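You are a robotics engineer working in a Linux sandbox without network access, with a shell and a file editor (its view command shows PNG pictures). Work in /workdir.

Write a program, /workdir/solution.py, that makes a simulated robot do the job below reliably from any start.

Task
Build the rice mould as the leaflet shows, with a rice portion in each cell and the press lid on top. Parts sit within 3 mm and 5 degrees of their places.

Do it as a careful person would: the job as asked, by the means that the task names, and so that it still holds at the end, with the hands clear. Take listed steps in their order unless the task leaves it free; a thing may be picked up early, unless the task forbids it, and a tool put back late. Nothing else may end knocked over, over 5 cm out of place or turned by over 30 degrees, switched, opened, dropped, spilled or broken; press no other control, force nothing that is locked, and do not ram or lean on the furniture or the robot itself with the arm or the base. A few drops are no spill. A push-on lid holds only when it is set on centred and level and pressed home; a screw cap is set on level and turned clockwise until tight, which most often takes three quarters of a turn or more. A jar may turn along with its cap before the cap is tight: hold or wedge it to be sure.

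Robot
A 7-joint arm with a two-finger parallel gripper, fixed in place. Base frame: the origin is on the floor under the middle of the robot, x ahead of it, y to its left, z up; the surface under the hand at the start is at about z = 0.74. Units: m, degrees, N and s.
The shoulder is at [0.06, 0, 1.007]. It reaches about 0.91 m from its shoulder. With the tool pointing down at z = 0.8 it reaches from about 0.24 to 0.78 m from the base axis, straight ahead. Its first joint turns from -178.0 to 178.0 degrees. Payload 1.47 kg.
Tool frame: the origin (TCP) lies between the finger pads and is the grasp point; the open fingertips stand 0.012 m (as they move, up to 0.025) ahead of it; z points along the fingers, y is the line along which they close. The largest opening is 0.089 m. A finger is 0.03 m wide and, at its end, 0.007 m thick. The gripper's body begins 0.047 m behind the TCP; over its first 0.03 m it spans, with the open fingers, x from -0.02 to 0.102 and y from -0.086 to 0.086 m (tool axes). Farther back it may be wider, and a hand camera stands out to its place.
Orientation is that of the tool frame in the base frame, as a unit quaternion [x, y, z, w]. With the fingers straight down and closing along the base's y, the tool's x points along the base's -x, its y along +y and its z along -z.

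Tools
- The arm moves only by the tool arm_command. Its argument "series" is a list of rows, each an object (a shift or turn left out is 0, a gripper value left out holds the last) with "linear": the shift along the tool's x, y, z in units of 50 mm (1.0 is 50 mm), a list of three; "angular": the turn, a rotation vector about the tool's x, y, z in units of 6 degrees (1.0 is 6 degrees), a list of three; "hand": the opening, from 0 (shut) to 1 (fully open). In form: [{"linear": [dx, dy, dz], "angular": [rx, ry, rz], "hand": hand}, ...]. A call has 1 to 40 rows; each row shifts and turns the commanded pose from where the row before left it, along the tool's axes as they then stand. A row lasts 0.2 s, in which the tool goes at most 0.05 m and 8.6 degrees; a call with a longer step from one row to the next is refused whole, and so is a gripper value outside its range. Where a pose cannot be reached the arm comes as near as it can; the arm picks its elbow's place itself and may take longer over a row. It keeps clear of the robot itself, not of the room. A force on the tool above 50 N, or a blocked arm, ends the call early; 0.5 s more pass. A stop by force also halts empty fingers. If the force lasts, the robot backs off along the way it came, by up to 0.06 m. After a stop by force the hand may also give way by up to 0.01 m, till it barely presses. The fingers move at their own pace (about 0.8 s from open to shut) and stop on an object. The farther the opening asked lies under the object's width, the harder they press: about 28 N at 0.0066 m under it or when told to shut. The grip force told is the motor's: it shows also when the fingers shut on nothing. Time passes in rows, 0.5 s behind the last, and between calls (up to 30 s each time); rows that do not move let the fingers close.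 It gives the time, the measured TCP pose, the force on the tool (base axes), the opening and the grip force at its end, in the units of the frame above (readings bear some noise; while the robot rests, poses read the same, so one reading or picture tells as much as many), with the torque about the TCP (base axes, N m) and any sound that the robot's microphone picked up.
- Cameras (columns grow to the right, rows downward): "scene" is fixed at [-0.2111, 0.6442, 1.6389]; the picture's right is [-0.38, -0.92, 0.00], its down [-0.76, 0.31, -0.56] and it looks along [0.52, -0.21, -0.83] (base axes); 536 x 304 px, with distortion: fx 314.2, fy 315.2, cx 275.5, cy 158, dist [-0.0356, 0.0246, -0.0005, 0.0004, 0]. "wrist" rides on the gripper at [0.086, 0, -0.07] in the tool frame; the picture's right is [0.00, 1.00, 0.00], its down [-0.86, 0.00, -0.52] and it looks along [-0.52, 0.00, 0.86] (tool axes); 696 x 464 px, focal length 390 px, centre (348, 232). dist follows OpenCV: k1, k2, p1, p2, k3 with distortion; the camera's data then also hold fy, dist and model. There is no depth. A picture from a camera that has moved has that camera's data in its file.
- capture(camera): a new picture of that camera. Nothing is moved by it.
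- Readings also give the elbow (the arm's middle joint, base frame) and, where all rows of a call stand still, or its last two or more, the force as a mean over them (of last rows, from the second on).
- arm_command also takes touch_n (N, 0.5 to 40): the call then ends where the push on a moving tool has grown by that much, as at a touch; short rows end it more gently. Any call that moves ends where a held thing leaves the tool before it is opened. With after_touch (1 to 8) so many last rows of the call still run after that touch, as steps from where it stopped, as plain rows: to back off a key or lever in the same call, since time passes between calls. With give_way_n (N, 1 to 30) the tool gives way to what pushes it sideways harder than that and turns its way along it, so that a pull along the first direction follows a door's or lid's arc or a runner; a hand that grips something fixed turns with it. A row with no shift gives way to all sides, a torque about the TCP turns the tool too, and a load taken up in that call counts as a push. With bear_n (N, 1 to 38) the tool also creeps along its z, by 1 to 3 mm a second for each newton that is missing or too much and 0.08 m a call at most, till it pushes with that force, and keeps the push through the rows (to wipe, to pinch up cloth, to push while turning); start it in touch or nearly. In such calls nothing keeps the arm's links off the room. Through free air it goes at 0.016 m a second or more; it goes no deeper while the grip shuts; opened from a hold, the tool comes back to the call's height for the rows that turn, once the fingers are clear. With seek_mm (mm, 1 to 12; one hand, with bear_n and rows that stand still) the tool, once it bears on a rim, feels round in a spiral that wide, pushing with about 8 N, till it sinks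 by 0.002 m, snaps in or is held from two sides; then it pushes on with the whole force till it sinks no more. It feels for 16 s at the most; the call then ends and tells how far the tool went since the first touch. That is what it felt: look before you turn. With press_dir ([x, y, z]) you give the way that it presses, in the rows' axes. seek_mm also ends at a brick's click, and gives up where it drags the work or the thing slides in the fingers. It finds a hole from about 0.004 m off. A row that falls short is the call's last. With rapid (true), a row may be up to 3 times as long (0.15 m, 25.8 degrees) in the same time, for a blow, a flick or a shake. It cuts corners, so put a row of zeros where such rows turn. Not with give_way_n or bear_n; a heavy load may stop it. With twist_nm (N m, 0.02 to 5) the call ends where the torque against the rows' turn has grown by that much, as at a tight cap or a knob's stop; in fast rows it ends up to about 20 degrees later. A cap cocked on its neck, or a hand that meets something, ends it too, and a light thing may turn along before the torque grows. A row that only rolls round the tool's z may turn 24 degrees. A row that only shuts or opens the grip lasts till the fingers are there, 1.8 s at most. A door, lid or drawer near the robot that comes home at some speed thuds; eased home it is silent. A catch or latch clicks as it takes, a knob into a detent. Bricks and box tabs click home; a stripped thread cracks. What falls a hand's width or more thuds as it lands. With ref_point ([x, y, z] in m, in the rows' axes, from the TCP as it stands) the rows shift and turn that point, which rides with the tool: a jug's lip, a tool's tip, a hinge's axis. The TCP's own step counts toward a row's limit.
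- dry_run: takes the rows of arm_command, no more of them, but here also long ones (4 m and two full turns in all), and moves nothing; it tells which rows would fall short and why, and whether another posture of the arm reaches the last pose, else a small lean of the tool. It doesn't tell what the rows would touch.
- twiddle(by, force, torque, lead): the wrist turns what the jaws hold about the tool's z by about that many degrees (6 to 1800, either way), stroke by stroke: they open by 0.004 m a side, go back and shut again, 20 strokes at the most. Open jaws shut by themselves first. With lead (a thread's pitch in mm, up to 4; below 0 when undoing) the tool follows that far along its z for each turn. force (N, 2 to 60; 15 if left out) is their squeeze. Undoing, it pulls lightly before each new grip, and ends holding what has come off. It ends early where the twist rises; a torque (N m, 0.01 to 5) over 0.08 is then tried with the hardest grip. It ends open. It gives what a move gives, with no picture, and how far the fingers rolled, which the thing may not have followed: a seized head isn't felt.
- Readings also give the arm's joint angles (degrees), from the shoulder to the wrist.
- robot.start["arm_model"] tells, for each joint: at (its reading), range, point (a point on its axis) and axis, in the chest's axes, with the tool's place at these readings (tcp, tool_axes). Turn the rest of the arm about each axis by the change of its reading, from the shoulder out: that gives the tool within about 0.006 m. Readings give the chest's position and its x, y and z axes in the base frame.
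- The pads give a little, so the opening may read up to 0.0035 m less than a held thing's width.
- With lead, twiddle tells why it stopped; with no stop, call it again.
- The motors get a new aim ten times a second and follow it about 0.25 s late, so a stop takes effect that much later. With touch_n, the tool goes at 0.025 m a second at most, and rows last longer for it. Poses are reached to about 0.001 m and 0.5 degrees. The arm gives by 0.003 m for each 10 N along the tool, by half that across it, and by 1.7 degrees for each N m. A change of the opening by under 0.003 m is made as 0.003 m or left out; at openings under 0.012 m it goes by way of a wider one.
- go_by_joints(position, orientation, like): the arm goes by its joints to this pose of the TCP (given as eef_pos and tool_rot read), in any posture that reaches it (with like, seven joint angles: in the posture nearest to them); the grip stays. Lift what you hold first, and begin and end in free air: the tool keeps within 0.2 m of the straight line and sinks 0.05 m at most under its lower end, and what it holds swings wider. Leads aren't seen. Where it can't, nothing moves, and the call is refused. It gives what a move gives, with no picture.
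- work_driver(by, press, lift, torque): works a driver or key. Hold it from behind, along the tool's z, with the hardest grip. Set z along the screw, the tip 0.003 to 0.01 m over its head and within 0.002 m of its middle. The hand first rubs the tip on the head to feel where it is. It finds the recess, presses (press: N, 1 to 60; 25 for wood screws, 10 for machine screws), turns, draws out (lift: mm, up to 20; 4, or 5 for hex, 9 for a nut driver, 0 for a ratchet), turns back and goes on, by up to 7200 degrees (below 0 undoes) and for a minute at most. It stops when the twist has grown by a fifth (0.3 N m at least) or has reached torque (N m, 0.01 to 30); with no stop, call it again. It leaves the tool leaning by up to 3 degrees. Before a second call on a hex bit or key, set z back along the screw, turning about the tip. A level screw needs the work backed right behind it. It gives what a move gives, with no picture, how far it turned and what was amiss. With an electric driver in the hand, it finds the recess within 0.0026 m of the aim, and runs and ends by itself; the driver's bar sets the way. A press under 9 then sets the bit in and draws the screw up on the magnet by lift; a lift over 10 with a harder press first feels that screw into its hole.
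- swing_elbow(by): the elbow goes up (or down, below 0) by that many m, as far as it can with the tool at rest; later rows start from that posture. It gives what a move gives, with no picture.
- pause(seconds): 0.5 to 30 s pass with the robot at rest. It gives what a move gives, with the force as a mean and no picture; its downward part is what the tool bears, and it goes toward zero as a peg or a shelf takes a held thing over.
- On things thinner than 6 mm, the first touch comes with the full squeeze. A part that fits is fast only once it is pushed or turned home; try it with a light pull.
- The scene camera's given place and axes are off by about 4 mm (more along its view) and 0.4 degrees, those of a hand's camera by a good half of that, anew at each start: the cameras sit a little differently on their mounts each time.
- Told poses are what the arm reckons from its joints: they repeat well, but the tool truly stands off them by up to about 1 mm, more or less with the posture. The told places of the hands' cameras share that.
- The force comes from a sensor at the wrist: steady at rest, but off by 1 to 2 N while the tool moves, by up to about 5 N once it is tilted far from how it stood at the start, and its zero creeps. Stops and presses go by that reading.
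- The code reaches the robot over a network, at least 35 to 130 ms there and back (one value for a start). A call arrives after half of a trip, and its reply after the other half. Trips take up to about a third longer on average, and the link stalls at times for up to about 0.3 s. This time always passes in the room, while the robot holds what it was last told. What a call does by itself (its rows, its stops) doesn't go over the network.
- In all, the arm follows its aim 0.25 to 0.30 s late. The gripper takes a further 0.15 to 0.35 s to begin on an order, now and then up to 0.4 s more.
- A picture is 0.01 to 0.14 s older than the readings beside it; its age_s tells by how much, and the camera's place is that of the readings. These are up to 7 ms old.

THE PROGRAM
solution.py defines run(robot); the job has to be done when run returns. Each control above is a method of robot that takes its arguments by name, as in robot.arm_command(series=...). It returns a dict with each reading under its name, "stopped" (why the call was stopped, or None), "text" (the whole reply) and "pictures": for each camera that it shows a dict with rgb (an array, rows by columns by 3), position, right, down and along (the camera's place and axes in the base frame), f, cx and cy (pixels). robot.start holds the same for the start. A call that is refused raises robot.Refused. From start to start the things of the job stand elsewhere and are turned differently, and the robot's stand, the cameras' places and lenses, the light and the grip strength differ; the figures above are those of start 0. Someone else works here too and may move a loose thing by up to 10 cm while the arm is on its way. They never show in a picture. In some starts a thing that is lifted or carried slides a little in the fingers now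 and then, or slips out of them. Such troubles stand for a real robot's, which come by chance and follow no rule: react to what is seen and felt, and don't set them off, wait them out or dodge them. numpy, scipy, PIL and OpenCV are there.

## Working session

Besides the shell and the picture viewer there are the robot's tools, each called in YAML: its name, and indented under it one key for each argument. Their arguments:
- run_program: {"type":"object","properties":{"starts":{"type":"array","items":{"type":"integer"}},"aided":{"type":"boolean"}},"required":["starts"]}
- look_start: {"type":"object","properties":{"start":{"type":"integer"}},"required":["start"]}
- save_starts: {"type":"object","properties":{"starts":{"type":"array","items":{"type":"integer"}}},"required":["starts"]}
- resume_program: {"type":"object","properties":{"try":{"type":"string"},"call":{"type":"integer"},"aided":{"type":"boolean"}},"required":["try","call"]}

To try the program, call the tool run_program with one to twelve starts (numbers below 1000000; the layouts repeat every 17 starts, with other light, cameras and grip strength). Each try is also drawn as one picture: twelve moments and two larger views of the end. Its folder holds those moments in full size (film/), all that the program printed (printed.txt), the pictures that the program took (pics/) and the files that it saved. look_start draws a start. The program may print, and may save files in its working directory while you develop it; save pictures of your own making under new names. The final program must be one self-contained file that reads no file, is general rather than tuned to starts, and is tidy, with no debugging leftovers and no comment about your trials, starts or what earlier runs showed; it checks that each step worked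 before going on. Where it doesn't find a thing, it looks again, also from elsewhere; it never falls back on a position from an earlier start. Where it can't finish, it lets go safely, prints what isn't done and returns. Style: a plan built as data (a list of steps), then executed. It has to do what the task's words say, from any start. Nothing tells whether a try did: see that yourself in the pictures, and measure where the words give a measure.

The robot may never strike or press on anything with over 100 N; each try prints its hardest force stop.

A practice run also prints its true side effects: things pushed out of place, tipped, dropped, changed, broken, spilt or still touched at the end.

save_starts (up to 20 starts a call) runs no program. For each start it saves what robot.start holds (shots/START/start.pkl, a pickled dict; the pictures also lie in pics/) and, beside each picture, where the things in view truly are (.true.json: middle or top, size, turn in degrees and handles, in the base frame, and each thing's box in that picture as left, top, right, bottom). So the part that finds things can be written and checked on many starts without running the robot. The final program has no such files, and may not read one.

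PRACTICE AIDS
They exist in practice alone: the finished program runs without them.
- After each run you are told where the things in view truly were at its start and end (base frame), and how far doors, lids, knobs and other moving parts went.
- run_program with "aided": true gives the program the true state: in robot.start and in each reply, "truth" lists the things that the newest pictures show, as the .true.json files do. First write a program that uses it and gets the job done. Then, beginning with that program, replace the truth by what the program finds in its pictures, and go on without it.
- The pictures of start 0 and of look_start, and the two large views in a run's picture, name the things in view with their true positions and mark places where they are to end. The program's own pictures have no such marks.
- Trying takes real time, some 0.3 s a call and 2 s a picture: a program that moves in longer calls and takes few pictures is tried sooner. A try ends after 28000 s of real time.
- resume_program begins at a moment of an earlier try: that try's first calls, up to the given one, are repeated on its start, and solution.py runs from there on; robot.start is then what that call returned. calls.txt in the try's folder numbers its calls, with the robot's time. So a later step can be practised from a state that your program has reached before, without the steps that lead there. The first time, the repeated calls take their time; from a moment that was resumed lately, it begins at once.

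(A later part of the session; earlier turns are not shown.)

```bash
cd /workdir && wc -l src/*.py && cat src/10_head.py src/20_shapes.py src/30_view.py
```

```text
   96 src/10_head.py
  127 src/20_shapes.py
  270 src/30_view.py
  162 src/40_find.py
  187 src/50_arm.py
  130 src/60_bench.py
  232 src/70_steps.py
 1204 total
"""Build the rice mould: two walls, six dividers, five rice portions and the press lid.

Every part is found and measured with the wrist camera by fitting its known edges to the picture.
The plan is a list of steps; each step looks, acts and checks its result, and is tried again if it failed.
"""
import copy
import itertools

import cv2
import numpy as np
from scipy.ndimage import gaussian_filter1d, maximum_filter1d
from scipy.optimize import least_squares
from scipy.spatial.transform import Rotation

# Lengths are in metres and angles in degrees. A part's frame lies in the middle of its top face,
# with x along its length and z up; a wall's slots open towards its -y.
TABLE = 0.74
BASE_TOP = TABLE + 0.026
MOULD_TOP = BASE_TOP + 0.040
GROOVE_Y, GROOVE_LENGTH, GROOVE_WIDTH, GROOVE_DEPTH = 0.035, 0.2622, 0.0138, 0.010
SLOT_X = 0.046 * (np.arange(6) - 2.5)
SLOT_WIDTH, SLOT_DEPTH = 0.0054, 0.005
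CELL_X = 0.046 * (np.arange(5) - 2.0)
RACK_X = 0.036 * (np.arange(6) - 2.5)
SIZE = {
    "base": (0.296, 0.112, 0.026),
    "wall": (0.260, 0.012, 0.050),
    "divider": (0.066, 0.004, 0.040),
    "rack": (0.220, 0.080, 0.022),
    "rice": (0.051, 0.033, 0.033),
    "lid": (0.260, 0.082, 0.014),
}
HANDLE = (0.100, 0.022, 0.028)
LID_PADS = 0.006
FULL_OPENING = 0.0888
X, Y, Z = np.eye(3)


class Trouble(Exception):
    """Something did not go as it should; the step is begun again with a fresh look."""


# ---------------------------------------------------------------- poses (4 x 4 matrices)

def pose(shift=(0, 0, 0), turn=(0, 0, 0)):
    out = np.eye(4)
    out[:3, :3] = Rotation.from_rotvec(turn, degrees=True).as_matrix()
    out[:3, 3] = shift
    return out


def level(x, y, z, yaw):
    return pose((x, y, z), (0, 0, yaw))


def inverse(frame):
    return np.linalg.inv(frame)


def apply(frame, points):
    return np.asarray(points) @ frame[:3, :3].T + frame[:3, 3]


def turn_of(frame):
    return Rotation.from_matrix(frame[:3, :3]).as_rotvec(degrees=True)


def yaw_of(frame):
    return np.degrees(np.arctan2(frame[1, 0], frame[0, 0]))


def wrap(angle, period=360.0):
    return (angle + period / 2) % period - period / 2


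def raised(frame, height):
    return pose((0, 0, height)) @ frame


def gap(a, b):
    """Level distance between the origins of two frames."""
    return float(np.linalg.norm(a[:2, 3] - b[:2, 3]))


HALF_TURN = pose(turn=(0, 0, 180))
DOWN = pose(turn=(180, 0, 0))
MOUNT = pose((0.0856, 0, -0.0703), (0, -31.14, 0)) @ pose(turn=(0, 0, 90))


# Rings of places from which the table is searched: camera radius, height, lean of the hand, turns from straight ahead.
SURVEY = [(0.52, 1.30, 29, (0, 30, -30)), (0.70, 1.15, 35, (18, -18, 0, 42, -42)), (0.42, 1.15, 28, (22, -22, 60, -60))]
CLOCK = [None]  #dev
def note(*a):  #dev
    print("%6.1f" % (CLOCK[0].reading["t"] if CLOCK[0] else 0), *a)  #dev
def show(f):  #dev
    return "[%.2f %.2f %.2f | %.2f %.2f %.2f]" % (*(f[:3, 3] * 1000), *turn_of(f))  #dev

# ---------------------------------------------------------------- shapes of the parts

# What an edge parts: wood or green from its background, a lit top from a hollow, a white top from anything.
WOOD, GREEN, LIT, WHITE = range(4)
EDGE_POINT = np.dtype([("at", float, 3), ("along", float, 3), ("face", float, 3), ("side", float, 3),
                       ("look", int), ("outline", bool), ("round", float), ("weight", float)])


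def edge(start, end, face, side, look, outline=False, rounding=0.0, step=0.004, weight=1.0):
    """Points on the edge between two faces. An outline edge counts only where it bounds the silhouette."""
    start, end = np.array(start, float), np.array(end, float)
    length = np.linalg.norm(end - start)
    count = max(2, int(length / step))
    margin = min(0.002 / length, 0.35)
    points = np.zeros(count, EDGE_POINT)
    points["at"] = start + np.linspace(margin, 1 - margin, count)[:, None] * (end - start)
    points["along"], points["face"], points["side"] = (end - start) / length, face, side
    points["look"], points["outline"], points["round"], points["weight"] = look, outline, rounding, weight
    return points


def rim(corners, look, **options):
    """The edges of a top face, which lies to the left of the way from corner to corner."""
    corners = np.array([(x, y, 0.0) for x, y in corners])
    out = []
    for start, end in zip(corners, np.roll(corners, -1, axis=0)):
        side = np.cross(end - start, Z)
        short = np.linalg.norm(side) < 0.02
        out.append(edge(start, end, Z, side / np.linalg.norm(side), look, weight=2.0 if short else 1.0, **options))
    return out


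def rectangle(length, width, x=0.0, y=0.0):
    return [(x + a * length / 2, y + b * width / 2) for a, b in ((-1, -1), (1, -1), (1, 1), (-1, 1))]


def box_outline(size, look, rounding, step):
    half, middle = np.array(size) / 2 - rounding, -Z * size[2] / 2
    out = []
    for along, first, second in ((X, Y, Z), (Y, Z, X), (Z, X, Y)):
        for face in (first, -first):
            for side in (second, -second):
                at = middle + half * (face + side)
                out.append(edge(at - half * along, at + half * along, face, side, look, True, rounding, step))
    return out


def wall_corners():
    length, width, _ = np.array(SIZE["wall"]) / 2
    corners = [(-length, -width)]
    for x in SLOT_X:
        left, right, bottom = x - SLOT_WIDTH / 2, x + SLOT_WIDTH / 2, SLOT_DEPTH - width
        corners += [(left, -width), (left, bottom), (right, bottom), (right, -width)]
    return corners + [(length, -width), (length, width), (-length, width)]


def make_edges():
    grooves = [rim(rectangle(GROOVE_LENGTH, GROOVE_WIDTH, y=y)[::-1], LIT) for y in (-GROOVE_Y, GROOVE_Y)]
    edges = {
        "base": rim(rectangle(*SIZE["base"][:2]), WOOD, outline=True) + grooves[0] + grooves[1],
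        "wall": rim(wall_corners(), WHITE),
        "divider": box_outline(SIZE["divider"], GREEN, 0.0007, 0.002),
        "rack": box_outline(SIZE["rack"], WOOD, 0.0005, 0.004),
        "lid": box_outline(SIZE["lid"], WOOD, 0.001, 0.004),
    }
    return {kind: np.concatenate(parts) for kind, parts in edges.items()}


EDGES = make_edges()
OUTLINES = {kind: np.concatenate(rim(rectangle(*SIZE[kind][:2]), WOOD)) for kind in ("wall", "rack", "lid")}
OUTLINES["base"] = EDGES["base"]


class Part:
    def __init__(self, kind, frame):
        self.kind, self.frame = kind, frame

    def boxes(self):
        """The solids of the part as (frame of the middle, half size)."""
        size = np.array(SIZE[self.kind])
        out = [(self.frame @ pose(-Z * size[2] / 2), size / 2)]
        if self.kind == "lid":
            out.append((self.frame @ pose(Z * HANDLE[2] / 2), np.array(HANDLE) / 2))
            out.append((self.frame @ pose(-Z * (size[2] + LID_PADS / 2)), np.array([0.11, 0.027, LID_PADS / 2])))
        return out


def box_corners(frame, half):
    return apply(frame, np.array([(a, b, c) for a in (-1, 1) for b in (-1, 1) for c in (-1, 1)]) * half)


def fingertip(opening):
    """How far the fingertips stand ahead of the TCP: the fingers swing back as they open."""
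    return float(np.interp(opening, [0, 0.013, 0.033, 0.053, 0.07, 0.089], [0.0242, 0.0251, 0.0247, 0.022, 0.0183, 0.0122]))


def finger_boxes(tool, opening):
    """Tips, pads and links of the two fingers."""
    tip = fingertip(opening)
    out = []
    for sign in (-1, 1):
        for width, thickness, low, high in ((0.030, 0.007, 0, 0.018), (0.032, 0.014, 0.018, 0.045), (0.036, 0.027, 0.043, 0.065)):
            middle = (0, sign * (opening + thickness) / 2, tip - (low + high) / 2)
            out.append((tool @ pose(middle), np.array([width, thickness, high - low]) / 2))
    return out



def hand_boxes(tool, opening):
    """The fingers, their links and the camera."""
    return finger_boxes(tool, opening) + [(tool @ pose((0, 0, -0.087)), np.array([0.022, 0.05 + 0.4 * opening, 0.04])),
                                          (tool @ pose((0.06, 0, -0.077)), np.array([0.044, 0.045, 0.03]))]


def clearance(first, second):
    """The gap between two boxes along the axis that parts them best; below zero where they overlap."""
    (frame_a, half_a), (frame_b, half_b) = first, second
    a, b = frame_a[:3, :3].T, frame_b[:3, :3].T
    axes = np.vstack([a, b, np.cross(a[:, None], b[None]).reshape(9, 3)])
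    lengths = np.linalg.norm(axes, axis=1)
    axes = axes[lengths > 0.05] / lengths[lengths > 0.05, None]
    return float((np.abs(axes @ (frame_a - frame_b)[:3, 3]) - np.abs(axes @ a.T) @ half_a - np.abs(axes @ b.T) @ half_b).max())


def lowest(boxes):
    return min(box_corners(*box)[:, 2].min() for box in boxes)

# ---------------------------------------------------------------- pictures and edge fitting

def camera_frame(picture):
    frame = np.eye(4)
    axes = np.column_stack([picture["right"], picture["down"], picture["along"]])
    frame[:3, :3], frame[:3, 3] = Rotation.from_matrix(axes).as_matrix(), picture["position"]
    return frame


def ramp(value, low, high):
    return np.clip((value - low) / (high - low), 0, 1)


class View:
    """A wrist picture with the table's colour cast taken out, and the pixels that the fingers leave free."""

    def __init__(self, picture, correction, opening):
        self.told = camera_frame(picture)
        self.tool = self.told @ inverse(MOUNT)
        self.camera = self.told @ correction
        self.focal, self.centre = picture["f"], np.array([picture["cx"], picture["cy"]]) - 0.5
        rgb = np.asarray(picture["rgb"], np.float32)
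        some = rgb[::4, ::4].reshape(-1, 3) + 1
        grey = some[(some.min(1) > 0.78 * some.max(1)) & (some.min(1) > 50) & (some.max(1) < 245)]
        if len(grey) < 300:
            grey = np.full((1, 3), 128, np.float32)
        self.rgb = rgb / np.median(grey / grey.mean(1, keepdims=True), axis=0)
        self.grey = float(np.median(grey))
        covered = np.zeros(rgb.shape[:2], np.uint8)
        for frame, half in finger_boxes(self.tool, opening):
            self.paint(covered, box_corners(frame, half))
        for sign in (-1, 1):
            link = [(x, sign * y, z) for x in (-0.02, 0.02) for y, z in
                    ((opening / 2 + 0.02, fingertip(opening) - 0.045), (opening / 2 + 0.035, -0.05), (0.02, -0.05))]
            self.paint(covered, apply(self.tool, link))
        self.free = cv2.dilate(covered, np.ones((9, 9), np.uint8)) == 0
        self.free[:2], self.free[-2:], self.free[:, :2], self.free[:, -2:] = False, False, False, False

    def project(self, points):
        local = apply(inverse(self.camera), points)
        return self.centre + self.focal * local[..., :2] / np.maximum(local[..., 2:], 1e-3)

    def ground(self, pixels, height):
        """Where the rays through these pixels meet a level plane."""
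        flat = (np.asarray(pixels, float) - self.centre) / self.focal
        rays = np.concatenate([flat, np.ones_like(flat[..., :1])], -1) @ self.camera[:3, :3].T
        return self.camera[:3, 3] + rays * (height - self.camera[2, 3]) / np.minimum(rays[..., 2:], -0.05)

    def paint(self, mask, points):
        hull = cv2.convexHull(np.clip(self.project(points), -5000, 5000).round().astype(np.int32))
        cv2.fillConvexPoly(mask, hull, 1)

    def without(self, parts):
        """The same view with the pixels of these parts left out."""
        covered = np.zeros(self.free.shape, np.uint8)
        for frame, half in (box for part in parts for box in part.boxes()):
            corners = box_corners(frame, half + 0.001)
            inside = np.linspace(corners[:4], corners[4:], 30).reshape(-1, 3)
            self.paint(covered, inside[apply(inverse(self.camera), inside)[:, 2] > 0.02])
        other = copy.copy(self)
        other.free = self.free & (covered == 0)
        return other

    def sample(self, image, pixels):
        pixels = np.asarray(pixels, np.float32)
        grid = pixels.reshape(len(pixels), -1, 2)
        out = cv2.remap(image, grid[..., 0], grid[..., 1], cv2.INTER_LINEAR, borderMode=cv2.BORDER_REPLICATE)
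        return out.reshape(pixels.shape[:-1] + image.shape[2:])

    def shows(self, points, boxes=()):
        """Which points lie in the free picture with none of the boxes in front of them."""
        pixel = np.clip(self.project(points).round(), 0, np.array(self.free.shape[::-1]) - 1).astype(int)
        seen = self.free[pixel[..., 1], pixel[..., 0]]
        for frame, half in boxes:
            eye = apply(inverse(frame), self.camera[:3, 3])
            rays = apply(inverse(frame), points) - eye + 1e-9
            near, far = (-half - eye) / rays, (half - eye) / rays
            enter, leave = np.minimum(near, far).max(-1), np.maximum(near, far).min(-1)
            seen &= ~((enter < leave) & (enter < 0.995) & (leave > 0))
        return seen

    def colour(self, kind):
        """How much each pixel looks like that kind of part, from 0 to 1."""
        smooth = cv2.GaussianBlur(self.rgb, (0, 0), 1.0) + 4
        red, green, blue = np.log(smooth).transpose(2, 0, 1)
        warm, yellow, light = red - green, green - blue, smooth.mean(2) / self.grey
        if kind == "divider":
            like = ramp(-warm, 0.15, 0.3) * ramp(yellow, 0.05, 0.2)
        elif kind in ("base", "lid"):
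            like = ramp(warm, 0.1, 0.22) * ramp(-warm, -0.8, -0.65) * ramp(yellow / np.maximum(warm, 0.1), 0.2, 0.45)
        elif kind == "rack":
            like = ramp(yellow, 0.12, 0.25) * ramp(yellow - warm, -0.02, 0.1)
        else:
            like = ramp(light, 0.95, 1.3) * ramp(-np.abs(warm), -0.2, -0.12) * ramp(-np.abs(yellow), -0.3, -0.2)
        return (like * self.free).astype(np.float32)


class Scan:
    """Edge strength along short lines across each visible edge point of a part."""

    STEP = 0.5

    def __init__(self, view, part, others, reach):
        points = EDGES[part.kind]
        eye = apply(inverse(part.frame), view.camera[:3, 3]) - points["at"]
        face, side = (points["face"] * eye).sum(1) > 0, (points["side"] * eye).sum(1) > 0
        points = points[np.where(points["outline"], face != side, face)]
        boxes = [(frame, half + 0.0025) for other in others for frame, half in other.boxes()] + part.boxes()[1:2]
        points = points[view.shows(apply(part.frame, points["at"]), boxes)]
        self.points, self.view = points, view
        if len(points) < 4:
            return
        to_camera = inverse(view.camera) @ part.frame
        local = apply(to_camera, points["at"])
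        pixel = view.centre + view.focal * local[:, :2] / local[:, 2:]
        # Pixel shift per shift of the point, in the camera's axes.
        slope = np.concatenate([np.tile(np.eye(2), (len(local), 1, 1)), -(local[:, :2] / local[:, 2:])[..., None]], 2)
        slope *= (view.focal / local[:, 2])[:, None, None]
        along = np.einsum("nij,nj->ni", slope, points["along"] @ to_camera[:3, :3].T)
        along /= np.linalg.norm(along, axis=1, keepdims=True) + 1e-9
        across = along[:, ::-1] * (1, -1)
        outward = (points["side"] + points["face"] * points["outline"][:, None]) @ to_camera[:3, :3].T
        across *= np.where(np.einsum("ni,nij,nj->n", across, slope, outward) < 0, -1, 1)[:, None]
        pull = np.einsum("ni,nij->nj", across, slope)
        pixel += across * (points["round"] * np.linalg.norm(pull, axis=1))[:, None]
        self.scale = float(np.median(view.focal / local[:, 2]))
        in_part = pull @ to_camera[:3, :3]
        self.by_part = np.hstack([in_part, np.radians(np.cross(points["at"], in_part))])
        self.by_camera = -np.hstack([pull, np.radians(np.cross(local, pull))])
        span = np.ceil(min(reach * self.scale, 90) + 6)
        self.offsets = np.arange(-span, span + 0.1, self.STEP)
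        line = pixel[:, None] + self.offsets[:, None] * across[:, None]
        rgb = sum(view.sample(view.rgb, line + shift * along[:, None]) for shift in (-1, 0, 1)) / 3
        change = gaussian_filter1d(rgb, 1.3, axis=1, order=1) / self.STEP
        logs = np.log(gaussian_filter1d(rgb, 1.5, axis=1) + 8)
        red, green, blue = (np.roll(logs, 4, axis=1) - np.roll(logs, -4, axis=1)).transpose(2, 0, 1)
        lighter = (red + green + blue) / 3
        gates = np.stack([ramp(red - blue, 0.03, 0.15), ramp(green - red, 0.03, 0.15), ramp(lighter, 0.0, 0.06),
                          0.5 + 0.5 * ramp(lighter, 0.0, 0.06)])
        self.sharp = np.linalg.norm(change, axis=2) / np.sqrt(3)
        self.strength = self.sharp * gates[points["look"], np.arange(len(points))]
        self.strength *= view.sample(view.free.astype(np.float32), line) > 0.99
        self.strength[:, :4] = self.strength[:, -4:] = 0

    def scores(self, changes, slack):
        """How well the edges match after each of these changes of the part's pose."""
        good = self.strength / (self.strength + 5) * self.points["weight"][:, None]
        good = maximum_filter1d(good, 2 * int(slack * self.scale / self.STEP) + 1, axis=1)
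        index = (changes @ self.by_part.T - self.offsets[0]) / self.STEP
        index = np.clip(index.round().astype(int), 0, len(self.offsets) - 1)
        return good[np.arange(len(good)), index].sum(1)

    def nearest(self, window):
        """The offset of the best edge within the window, in pixels, and how far it is trusted."""
        peak = (self.sharp >= np.roll(self.sharp, 1, 1)) & (self.sharp > np.roll(self.sharp, -1, 1))
        liking = self.strength * peak * np.exp(-0.5 * (self.offsets / window) ** 2) * (np.abs(self.offsets) <= 1.5 * window)
        best, row = np.clip(liking.argmax(1), 1, len(self.offsets) - 2), np.arange(len(liking))
        before, at, after = (self.sharp[row, best + k] for k in (-1, 0, 1))
        offset = self.offsets[best] + self.STEP * np.clip(0.5 * (before - after) / np.minimum(before - 2 * at + after, -1e-6), -1, 1)
        trust = ramp(self.strength[row, best], 1.5, 5.0) * (liking[row, best] > 0)
        return np.where(trust > 0, offset, 0.0), trust

    def matching(self):
        """How surely each point lies on an edge in the picture."""
        slack = max(1.3, 0.0006 * self.scale)
        offsets, trust = self.nearest(1.2 * slack)
        return trust * (np.abs(offsets) < slack)


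def scans_of(views, part, others, reach):
    scans = [Scan(view, part, others, reach) for view in views]
    return [scan for scan in scans if len(scan.points) >= 4]


def robust_step(rows, offsets, trust, spread, moved, window):
    """Least-squares change that cancels the offsets, held to the starting point by the spread of each unknown."""
    free = spread > 0
    step, weights = np.zeros(len(spread)), trust.copy()
    for _ in range(4):
        weighted = rows[:, free] * spread[free] * weights[:, None]
        normal = weighted.T @ (rows[:, free] * spread[free]) + np.eye(free.sum())
        step[free] = spread[free] * np.linalg.solve(normal, weighted.T @ offsets - moved[free] / spread[free])
        weights = trust / (1 + ((offsets - rows @ step) / (0.3 * window)) ** 2) ** 2
    return step


# How far a part's pose may give in a fit: shifts along and turns about its x, y and z.
LEVEL = (0.01, 0.01, 0, 0, 0, 3.0)
LOOSE = (0.01, 0.01, 0.005, 0.4, 0.4, 3.0)


def match(views, part, others=()):
    """The share of the part's visible edges that lie on edges in the pictures."""
    scans = scans_of(views, part, others, 0)
    if not scans:
        return 0.0
    weights = np.concatenate([scan.points["weight"] for scan in scans])
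    return float((weights * np.concatenate([scan.matching() for scan in scans])).sum() / max(weights.sum(), 30))


def fit(views, part, others=(), reach=0.004, spread=LEVEL, search=(0, 1, 5)):
    """Move the part onto its edges in the pictures. Returns the share of its visible edges that then match.

    A grid over the pose components named by search, as wide as reach, comes first; then all
    components with a spread above zero are refined.
    """
    arm = max(SIZE[part.kind]) / 2
    grid = np.array(list(itertools.product(np.linspace(-1, 1, 13), repeat=len(search))))
    while reach > 0.0012:
        scans = scans_of(views, part, others, 2 * reach)
        if not scans:
            return 0.0
        changes = np.zeros((len(grid), 6))
        changes[:, search] = grid * reach
        changes[:, 3:] = np.degrees(changes[:, 3:] / arm)
        scores = sum(scan.scores(changes, reach / 10) for scan in scans) * (1 - 0.01 * (grid ** 2).sum(1))
        best = changes[scores.argmax()]
        part.frame = part.frame @ pose(best[:3], best[3:])
        reach /= 3
    moved = np.zeros(6)
    for window in (4.0, 3.0, 2.0, 1.5, 1.5):
        scans = scans_of(views, part, others, 0)
        if not scans:
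            return 0.0
        offsets, trust = (np.concatenate(found) for found in zip(*[scan.nearest(window) for scan in scans]))
        weights = np.concatenate([scan.points["weight"] for scan in scans])
        step = robust_step(np.vstack([scan.by_part for scan in scans]), offsets, trust * weights,
                           np.array(spread, float), moved, window)
        part.frame, moved = part.frame @ pose(step[:3], step[3:]), moved + step
    return match(views, part, others)


def calibrate(views, base):
    """The camera's offset from its told place, from pictures of the base at several turns of the hand."""
    spread = np.array([0.004] * 3 + [0.4] * 3 + list(LEVEL))
    marks = np.array([(x, y, 0) for x, y in rectangle(GROOVE_LENGTH / 2, SIZE["base"][1])])
    alone = [Part("base", base.frame) for _ in views]
    for view, part in zip(views, alone):
        view.camera = view.told
        if fit([view], part, reach=0.015, spread=LOOSE) < 0.7:
            raise Trouble("the base is not where it was")
    pixels = [view.project(apply(part.frame, marks)) for view, part in zip(views, alone)]
    start, free = base.frame, spread > 0

    def misses(scaled):
        change = np.zeros(12)
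        change[free] = scaled * spread[free]
        base.frame = start @ pose(change[6:9], change[9:])
        for view in views:
            view.camera = view.told @ pose(change[:3], change[3:6])
        return np.r_[np.ravel([view.project(apply(base.frame, marks)) for view in views]) - np.ravel(pixels), 0.5 * scaled]

    moved = np.zeros(12)
    first = least_squares(misses, np.zeros(free.sum())).x
    misses(first)
    moved[free] = first * spread[free]
    correction = pose(moved[:3], moved[3:6])
    for window in (3.0, 2.0, 1.5, 1.5):
        scans = scans_of(views, base, (), 0)
        offsets, trust = (np.concatenate(found) for found in zip(*[scan.nearest(window) for scan in scans]))
        step = robust_step(np.vstack([np.hstack([scan.by_camera, scan.by_part]) for scan in scans]),
                           offsets, trust, spread, moved, window)
        correction, moved = correction @ pose(step[:3], step[3:6]), moved + step
        base.frame = base.frame @ pose(step[6:9], step[9:])
        for view in views:
            view.camera = view.told @ correction
    if min(match([view], base) for view in views) < 0.6:
        raise Trouble("the pictures of the base do not agree")
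    return correction
```

```bash
cd /workdir && cat src/40_find.py src/50_arm.py
```

```text
# ---------------------------------------------------------------- finding parts anywhere in a picture

class Plan:
    """A picture spread out on a level plane, as if seen from straight above."""

    def __init__(self, view, height, grain):
        rows, columns = view.free.shape
        border = view.ground([(0, 0), (columns, 0), (0, rows), (columns, rows)], height)[:, :2]
        eye = view.camera[:2, 3]
        self.low = np.maximum(border.min(0), eye - 0.5)
        high = np.minimum(border.max(0), eye + 0.5)
        xs, ys = (np.arange(a, max(b, a + 2 * grain), grain) for a, b in zip(self.low, high))
        points = np.stack([*np.meshgrid(xs, ys), np.full((len(ys), len(xs)), height)], -1)
        self.pixels, self.view, self.grain = view.project(points), view, grain
        self.free = self.spread(view.free.astype(np.float32)) > 0.99

    def spread(self, image):
        return self.view.sample(image, self.pixels)

    def place(self, column, row):
        return self.low + self.grain * np.array([column, row])


def candidates(view, kind, height, count):
    """Level poses at which the outline of the part's top face lies best on edges of the part's colour."""
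    plan = Plan(view, height, 0.002)
    rgb = cv2.GaussianBlur(plan.spread(cv2.GaussianBlur(view.rgb, (0, 0), 0.8)), (0, 0), 0.6)
    dx, dy = (cv2.Sobel(rgb, cv2.CV_32F, *order) / 8 for order in ((1, 0), (0, 1)))
    cosine, sine = (dx * dx - dy * dy).sum(2), 2 * (dx * dy).sum(2)
    strength = np.hypot(cosine, sine)
    weight = cv2.dilate(plan.spread(view.colour(kind)), np.ones((5, 5))) * cv2.erode(plan.free.astype(np.uint8), np.ones((5, 5)))
    if not weight.any():
        return []
    cosine, sine = (weight * part / (strength + 60) for part in (cosine, sine))
    points = OUTLINES[kind]
    half = int(np.hypot(*SIZE[kind][:2]) / 2 / plan.grain) + 4
    best, best_yaw = np.zeros(weight.shape, np.float32), np.zeros(weight.shape)
    for yaw in np.arange(0, 180, 2.0):
        turned = pose(turn=(0, 0, yaw))
        cell = (apply(turned, points["at"])[:, :2] / plan.grain).round().astype(int) + half
        side = apply(turned, points["side"])
        score = 0
        for image, share in ((cosine, side[:, 0] ** 2 - side[:, 1] ** 2), (sine, 2 * side[:, 0] * side[:, 1])):
            kernel = np.zeros((2 * half + 1,) * 2, np.float32)
            np.add.at(kernel, (cell[:, 1], cell[:, 0]), share * points["weight"])
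            score = score + cv2.filter2D(image, -1, cv2.GaussianBlur(kernel, (0, 0), 0.7), borderType=cv2.BORDER_CONSTANT)
        best_yaw[score > best] = yaw
        best = np.maximum(best, score)
    best /= points["weight"].sum()
    found = []
    while len(found) < count and best.max() > 0.12:
        row, column = np.unravel_index(best.argmax(), best.shape)
        found.append(level(*plan.place(column, row), height, best_yaw[row, column]))
        along = np.array([np.cos(np.radians(best_yaw[row, column])), np.sin(np.radians(best_yaw[row, column]))]) * 15
        ends = [tuple(int(v) for v in np.array([column, row]) + sign * along) for sign in (-1, 1)]
        cv2.line(best, *ends, 0, 7)
    return found


def colour_share(view, part):
    """How much of the part's top face shows the part's colour, and how much of that face is in view."""
    length, width, _ = SIZE[part.kind]
    face = np.array([(a * length, b * width, 0) for a in np.linspace(-0.46, 0.46, 17) for b in (-0.2, 0.0, 0.25)])
    points = apply(part.frame, face)
    seen = view.shows(points)
    if not seen.any():
        return 0.0, 0.0
    return float(view.sample(view.colour(part.kind), view.project(points[seen])).mean()), float(seen.mean())


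def slots_show(view, wall):
    """How much darker the wall's slots are than its top beside them."""
    at = np.array([(x, (SLOT_DEPTH - SIZE["wall"][1]) / 2, 0) for x in SLOT_X])
    points = apply(wall.frame, np.stack([at - 0.008 * X, at, at + 0.008 * X], 1))
    seen = view.shows(points).all(1)
    if not seen.any():
        return 0.0
    light = view.sample(view.rgb, view.project(points[seen])).mean(2)
    return float(np.median(np.abs(np.log(light[:, [0, 2]].mean(1) / (light[:, 1] + 1)))))


def ends_match(view, part, others=()):
    """How many of the part's two ends lie on an edge in the picture; none if one in view does not."""
    scan = Scan(view, part, others, 0)
    if len(scan.points) < 4:
        return 0
    across = np.abs(scan.points["along"][:, 1]) > 0.9
    ends = [across & (sign * scan.points["at"][:, 0] > min(SIZE[part.kind][0], GROOVE_LENGTH) / 2 - 0.002) for sign in (-1, 1)]
    shares = [scan.matching()[end].mean() for end in ends if end.sum() >= 2]
    return len(shares) if min(shares, default=0) > 0.3 else 0


def dividers_in(rack):
    return [Part("divider", rack.frame @ level(x, 0, 0.030, 90)) for x in RACK_X]


def search(view, kind, others=()):
    """All parts of that kind that stand on the table in this picture, the surest first, as (quality, part)."""
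    found = []
    for frame in candidates(view, kind, TABLE + SIZE[kind][2] + LID_PADS * (kind == "lid"), 10 if kind == "wall" else 4):
        for start in (frame, frame @ HALF_TURN) if kind == "wall" else (frame,):
            part = Part(kind, start)
            hidden_by = list(others) + (dividers_in(part) if kind == "rack" else [])
            quality = fit([view], part, hidden_by, reach=0.012, spread=LOOSE)
            share, in_view = colour_share(view, part)
            if kind == "wall":
                quality *= ramp(slots_show(view, part), 0.03, 0.12)
            ends = ends_match(view, part, hidden_by)
            if quality > 0.65 and share > 0.6 and in_view > 0.55 and ends and abs(part.frame[2, 3] - frame[2, 3]) < 0.012:
                part.frame = level(*part.frame[:2, 3], frame[2, 3], yaw_of(part.frame))
                found.append((quality * (0.3 + 0.4 * in_view + 0.15 * ends), part))
    return distinct(found)


def distinct(found):
    """The surest of each group of findings that overlap."""
    kept = []
    for quality, part in sorted(found, key=lambda item: -item[0]):
        length, width, _ = SIZE[part.kind]
        offsets = [np.abs((inverse(other.frame) @ part.frame)[:2, 3]) for _, other in kept]
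        if not any(dx < 0.8 * length and dy < max(0.8 * width, 0.022) for dx, dy in offsets):
            kept.append((quality, part))
    return kept


def rice_mask(view):
    """Pixels of rice: pale, a little yellow, and grainy."""
    smooth = cv2.GaussianBlur(view.rgb, (0, 0), 1.0) + 4
    red, green, blue = np.log(smooth).transpose(2, 0, 1)
    pale = (red - green < 0.3) & (red - green > -0.12) & (red - blue > 0.06) & (green - blue < 0.33) & (smooth[..., 1] > 0.5 * view.grey)
    return (pale & view.free).astype(np.uint8)


def search_rice(view, height=TABLE + 0.020):
    """Rice portions that lie free and whole in this picture, as (quality, part)."""
    mask = rice_mask(view)
    size = 2 * int(0.004 * view.focal / (view.camera[2, 3] - height)) + 1
    disc = cv2.getStructuringElement(cv2.MORPH_ELLIPSE, (size, size))
    mask = cv2.morphologyEx(cv2.morphologyEx(mask, cv2.MORPH_CLOSE, np.ones((3, 3))), cv2.MORPH_OPEN, disc)
    light = view.rgb.mean(2)
    grain = np.abs(cv2.GaussianBlur(light, (0, 0), 0.7) - cv2.GaussianBlur(light, (0, 0), 2.5))
    found = []
    for contour in cv2.findContours(mask, cv2.RETR_EXTERNAL, cv2.CHAIN_APPROX_NONE)[0]:
        outline = view.ground(cv2.convexHull(contour)[:, 0], height)
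        moments = cv2.moments(outline[:, :2].astype(np.float32) * 1000)
        if not 700 < moments["m00"] < 3200:
            continue
        middle = np.array([moments["m10"] / moments["m00"] / 1000, moments["m01"] / moments["m00"] / 1000, height])
        ray = middle - view.camera[:3, 3]
        # The portion's height stretches its outline along the line of sight.
        lean = ray[:2] / ray[2]
        extent = np.array([[moments["mu20"], moments["mu11"]], [moments["mu11"], moments["mu02"]]]) / moments["m00"]
        values, axes = np.linalg.eigh(extent - 75 * np.outer(lean, lean))
        blob = cv2.drawContours(np.zeros_like(mask), [contour], 0, 1, -1)
        whole = view.free[cv2.dilate(blob, np.ones((5, 5))) > 0].all()
        inner = cv2.erode(blob, disc) > 0
        if whole and inner.any() and 45 < values[0] < 130 and 125 < values[1] < 290 and np.median(grain[inner]) > 1.5:
            frame = level(*middle[:2], height + SIZE["rice"][2] / 2, np.degrees(np.arctan2(axes[1, 1], axes[0, 1])))
            found.append((1 / (1 + lean @ lean), Part("rice", frame)))
    return found


# ---------------------------------------------------------------- the arm

class Joints:
    """The arm's own model, to choose postures with the elbow up and to tell what is in reach."""

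    def __init__(self, start):
        model = start["arm_model"]
        chest = np.array(start["chest position"])
        self.zero, self.limits = np.radians(model["at"]), np.array(model["range"])
        self.axes = np.array(model["axis"]) / np.linalg.norm(model["axis"], axis=1, keepdims=True)
        self.points = np.array(model["point"]) + chest
        self.tool = pose(np.array(model["tcp"]) + chest)
        self.tool[:3, :3] = Rotation.from_matrix(np.array(model["tool_axes"]).T).as_matrix()
        self.shoulder = self.points[1]
        self.full_stretch = np.linalg.norm(np.diff(self.points[[1, 3, 5]], axis=0), axis=1).sum()
        wrist = apply(inverse(self.tool), self.points[5])
        self.flange, self.wrist_step = -wrist[2], np.hypot(*wrist[:2])

    def forward(self, angles):
        turns = Rotation.from_rotvec(self.axes * (angles - self.zero)[:, None]).as_matrix()
        frame, axes, points = np.eye(4), [], []
        for turn, axis, point in zip(turns, self.axes, self.points):
            axes.append(frame[:3, :3] @ axis)
            points.append(apply(frame, point))
            joint = np.eye(4)
            joint[:3, :3], joint[:3, 3] = turn, point - turn @ point
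            frame = frame @ joint
        return frame @ self.tool, np.array(axes), np.array(points)

    def bearing(self, point):
        return np.degrees(np.arctan2(point[1] - self.shoulder[1], point[0] - self.shoulder[0]))

    def radius(self, point):
        return float(np.linalg.norm(point[:2] - self.shoulder[:2]))

    def at(self, bearing, radius, height):
        return np.array([*(self.shoulder[:2] + radius * level(0, 0, 0, bearing)[:2, 0]), height])

    def near_enough(self, target):
        """A quick test of whether the wrist can come near enough for this pose."""
        flange = apply(target, (0, 0, -self.flange))
        toward = self.shoulder - flange
        along = toward @ target[:3, 2]
        return np.hypot(along, np.sqrt(toward @ toward - along ** 2) - self.wrist_step) < self.full_stretch - 0.006

    def solve(self, target, swing):
        """Joint angles for the pose with the third joint at swing, or None if there are none with some margin."""
        bearing = self.bearing(target[:3, 3])
        angles = np.radians([bearing - swing, 10, swing, 90, 0, 75, wrap(bearing - yaw_of(target))])
        for _ in range(40):
            tool, axes, points = self.forward(angles)
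            miss = np.r_[target[:3, 3] - tool[:3, 3], 0.3 * np.radians(turn_of(target @ inverse(tool)))]
            if np.linalg.norm(miss) < 1e-4:
                degrees = np.degrees(angles)
                degrees[6] = wrap(degrees[6])
                inside = np.all((degrees > self.limits[:, 0] + 8) & (degrees < self.limits[:, 1] - 8))
                bent = np.linalg.norm(points[5] - self.shoulder) < self.full_stretch - 0.006
                return degrees if inside and bent else None
            slopes = np.vstack([np.cross(axes, tool[:3, 3] - points).T, 0.3 * axes.T])
            slopes[:, 2] = 0
            step = slopes.T @ np.linalg.solve(slopes @ slopes.T + 1e-4 * np.eye(6), miss)
            angles = angles + step * min(1.0, 0.4 / (np.abs(step).max() + 1e-9))
        return None

    def posture(self, target):
        for swing in (0, 30, -30, 60, -60) if self.near_enough(target) else ():
            angles = self.solve(target, swing)
            if angles is not None:
                return angles
        return None

    def strain(self, *targets):
        """A cost for poses near the end of the last joint's range; infinite if one is out of reach."""
        postures = [self.posture(target) for target in targets]
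        if any(angles is None for angles in postures):
            return np.inf
        return sum(abs(angles[2]) + abs(angles[6]) / 20 + max(0.0, abs(angles[6]) - 130) for angles in postures)


class Arm:
    """Moves the tool and keeps track of the commanded pose, which each row builds on."""

    def __init__(self, robot):
        self.robot, self.joints = robot, Joints(robot.start)
        self.reading = robot.start
        self.aim = self.measured()
        self.correction = np.eye(4)
        self.offsets = [self.aim[:3, 3] - (camera_frame(robot.start["pictures"]["wrist"]) @ inverse(MOUNT))[:3, 3]]
        self.settled = True
        CLOCK[0] = self  #dev

    def measured(self):
        frame = pose(self.reading["eef_pos"])
        frame[:3, :3] = Rotation.from_quat(self.reading["tool_rot"]).as_matrix()
        return frame

    @property
    def offset(self):
        """The steady difference between the arm's own coordinates and those of its camera."""
        return pose(np.mean(self.offsets, axis=0))

    @property
    def tool(self):
        return inverse(self.offset) @ self.measured()

    @property
    def goal(self):
        return inverse(self.offset) @ self.aim

    @property
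    def opening(self):
        return self.reading["grip_width"]

    def run_rows(self, rows, aims, **options):
        """Send rows. Returns why they were cut short, or None."""
        before = self.aim
        self.reading = self.robot.arm_command(series=rows, **options)
        if self.reading["stopped"] and "as was asked" not in self.reading["stopped"]:  #dev
            note("STOPPED", self.reading["stopped"], self.reading["eef_pos"], self.opening)  #dev
        if "sound" in self.reading["text"]:  #dev
            note("SOUND", [l for l in self.reading["text"].splitlines() if "sound" in l])  #dev
        self.settled, stopped = False, self.reading["stopped"]
        self.aim = aims[-1]
        if stopped or "bear_n" in options:
            now = self.measured()
            self.aim = now
            if stopped and "as was asked" in stopped:
                line = np.array([before] + aims)[:, :3, 3]
                line = np.concatenate([np.linspace(a, b, 40) for a, b in zip(line, line[1:])])
                nearest = np.linalg.norm(line - now[:3, 3], axis=1).argmin()
                self.aim = aims[nearest // 40].copy()
                self.aim[:3, 3] = line[nearest]
        return stopped

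    def move(self, *targets, step=0.04, turn=7.0, opening=None, rest=0, **options):
        """Go through these tool poses in straight lines, step metres and turn degrees a row at most."""
        aims, last = [], self.aim
        for target in targets:
            target = self.offset @ target
            change = inverse(last) @ target
            count = int(np.ceil(max(np.linalg.norm(change[:3, 3]) / step, np.linalg.norm(turn_of(change)) / turn) - 1e-6))
            aims += [last @ pose(change[:3, 3] * k / count, turn_of(change) * k / count) for k in range(1, count + 1)]
            last = target
        aims += [last] * max(rest, opening is not None and not aims and abs(opening - self.opening) > 0.003)
        for first in range(0, len(aims), 40):
            batch = aims[first:first + 40]
            changes = [inverse(a) @ b for a, b in zip([self.aim] + batch, batch)]
            rows = [{"linear": (c[:3, 3] / 0.05).tolist(), "angular": (turn_of(c) / 6).tolist()} for c in changes]
            if opening is not None:
                rows[0]["hand"] = min(opening / FULL_OPENING, 1.0)
            stopped = self.run_rows(rows, batch, **options)
            if stopped:
                return stopped
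        self.settled = self.settled or rest >= 2
        return None

    def grip(self, opening):
        self.run_rows([{"hand": min(opening / FULL_OPENING, 1.0)}], [self.aim])

    def swing(self, target):
        """Go to the pose by the joints, into the posture with the elbow up."""
        target = self.offset @ target
        angles = self.joints.posture(target)
        if angles is None:
            raise Trouble("a pose is out of reach")
        self.reading = self.robot.go_by_joints(position=target[:3, 3].tolist(), like=angles.tolist(),
                                               orientation=Rotation.from_matrix(target[:3, :3]).as_quat().tolist())
        self.settled, self.aim = False, target
        if self.reading["stopped"] or "sound" in self.reading["text"]:  #dev
            note("SWING STOPPED", self.reading["text"][:400])  #dev
        if self.reading["stopped"]:
            self.aim = self.measured()
            raise Trouble("the arm was stopped on its way: " + self.reading["stopped"])

    def look(self):
        if not self.settled:
            self.reading, self.settled = self.robot.pause(seconds=0.5), True
        reply = self.robot.capture(camera="wrist")
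        self.truth = reply.get("truth")  #dev
        view = View(reply["pictures"]["wrist"], self.correction, self.opening)
        self.offsets.append(self.measured()[:3, 3] - view.tool[:3, 3])
        if np.linalg.norm((self.aim - self.measured())[:3, 3]) > 0.0015:
            note("AIM OFF", show(inverse(self.aim) @ self.measured()))  #dev
            self.aim = self.measured()
        return view
```

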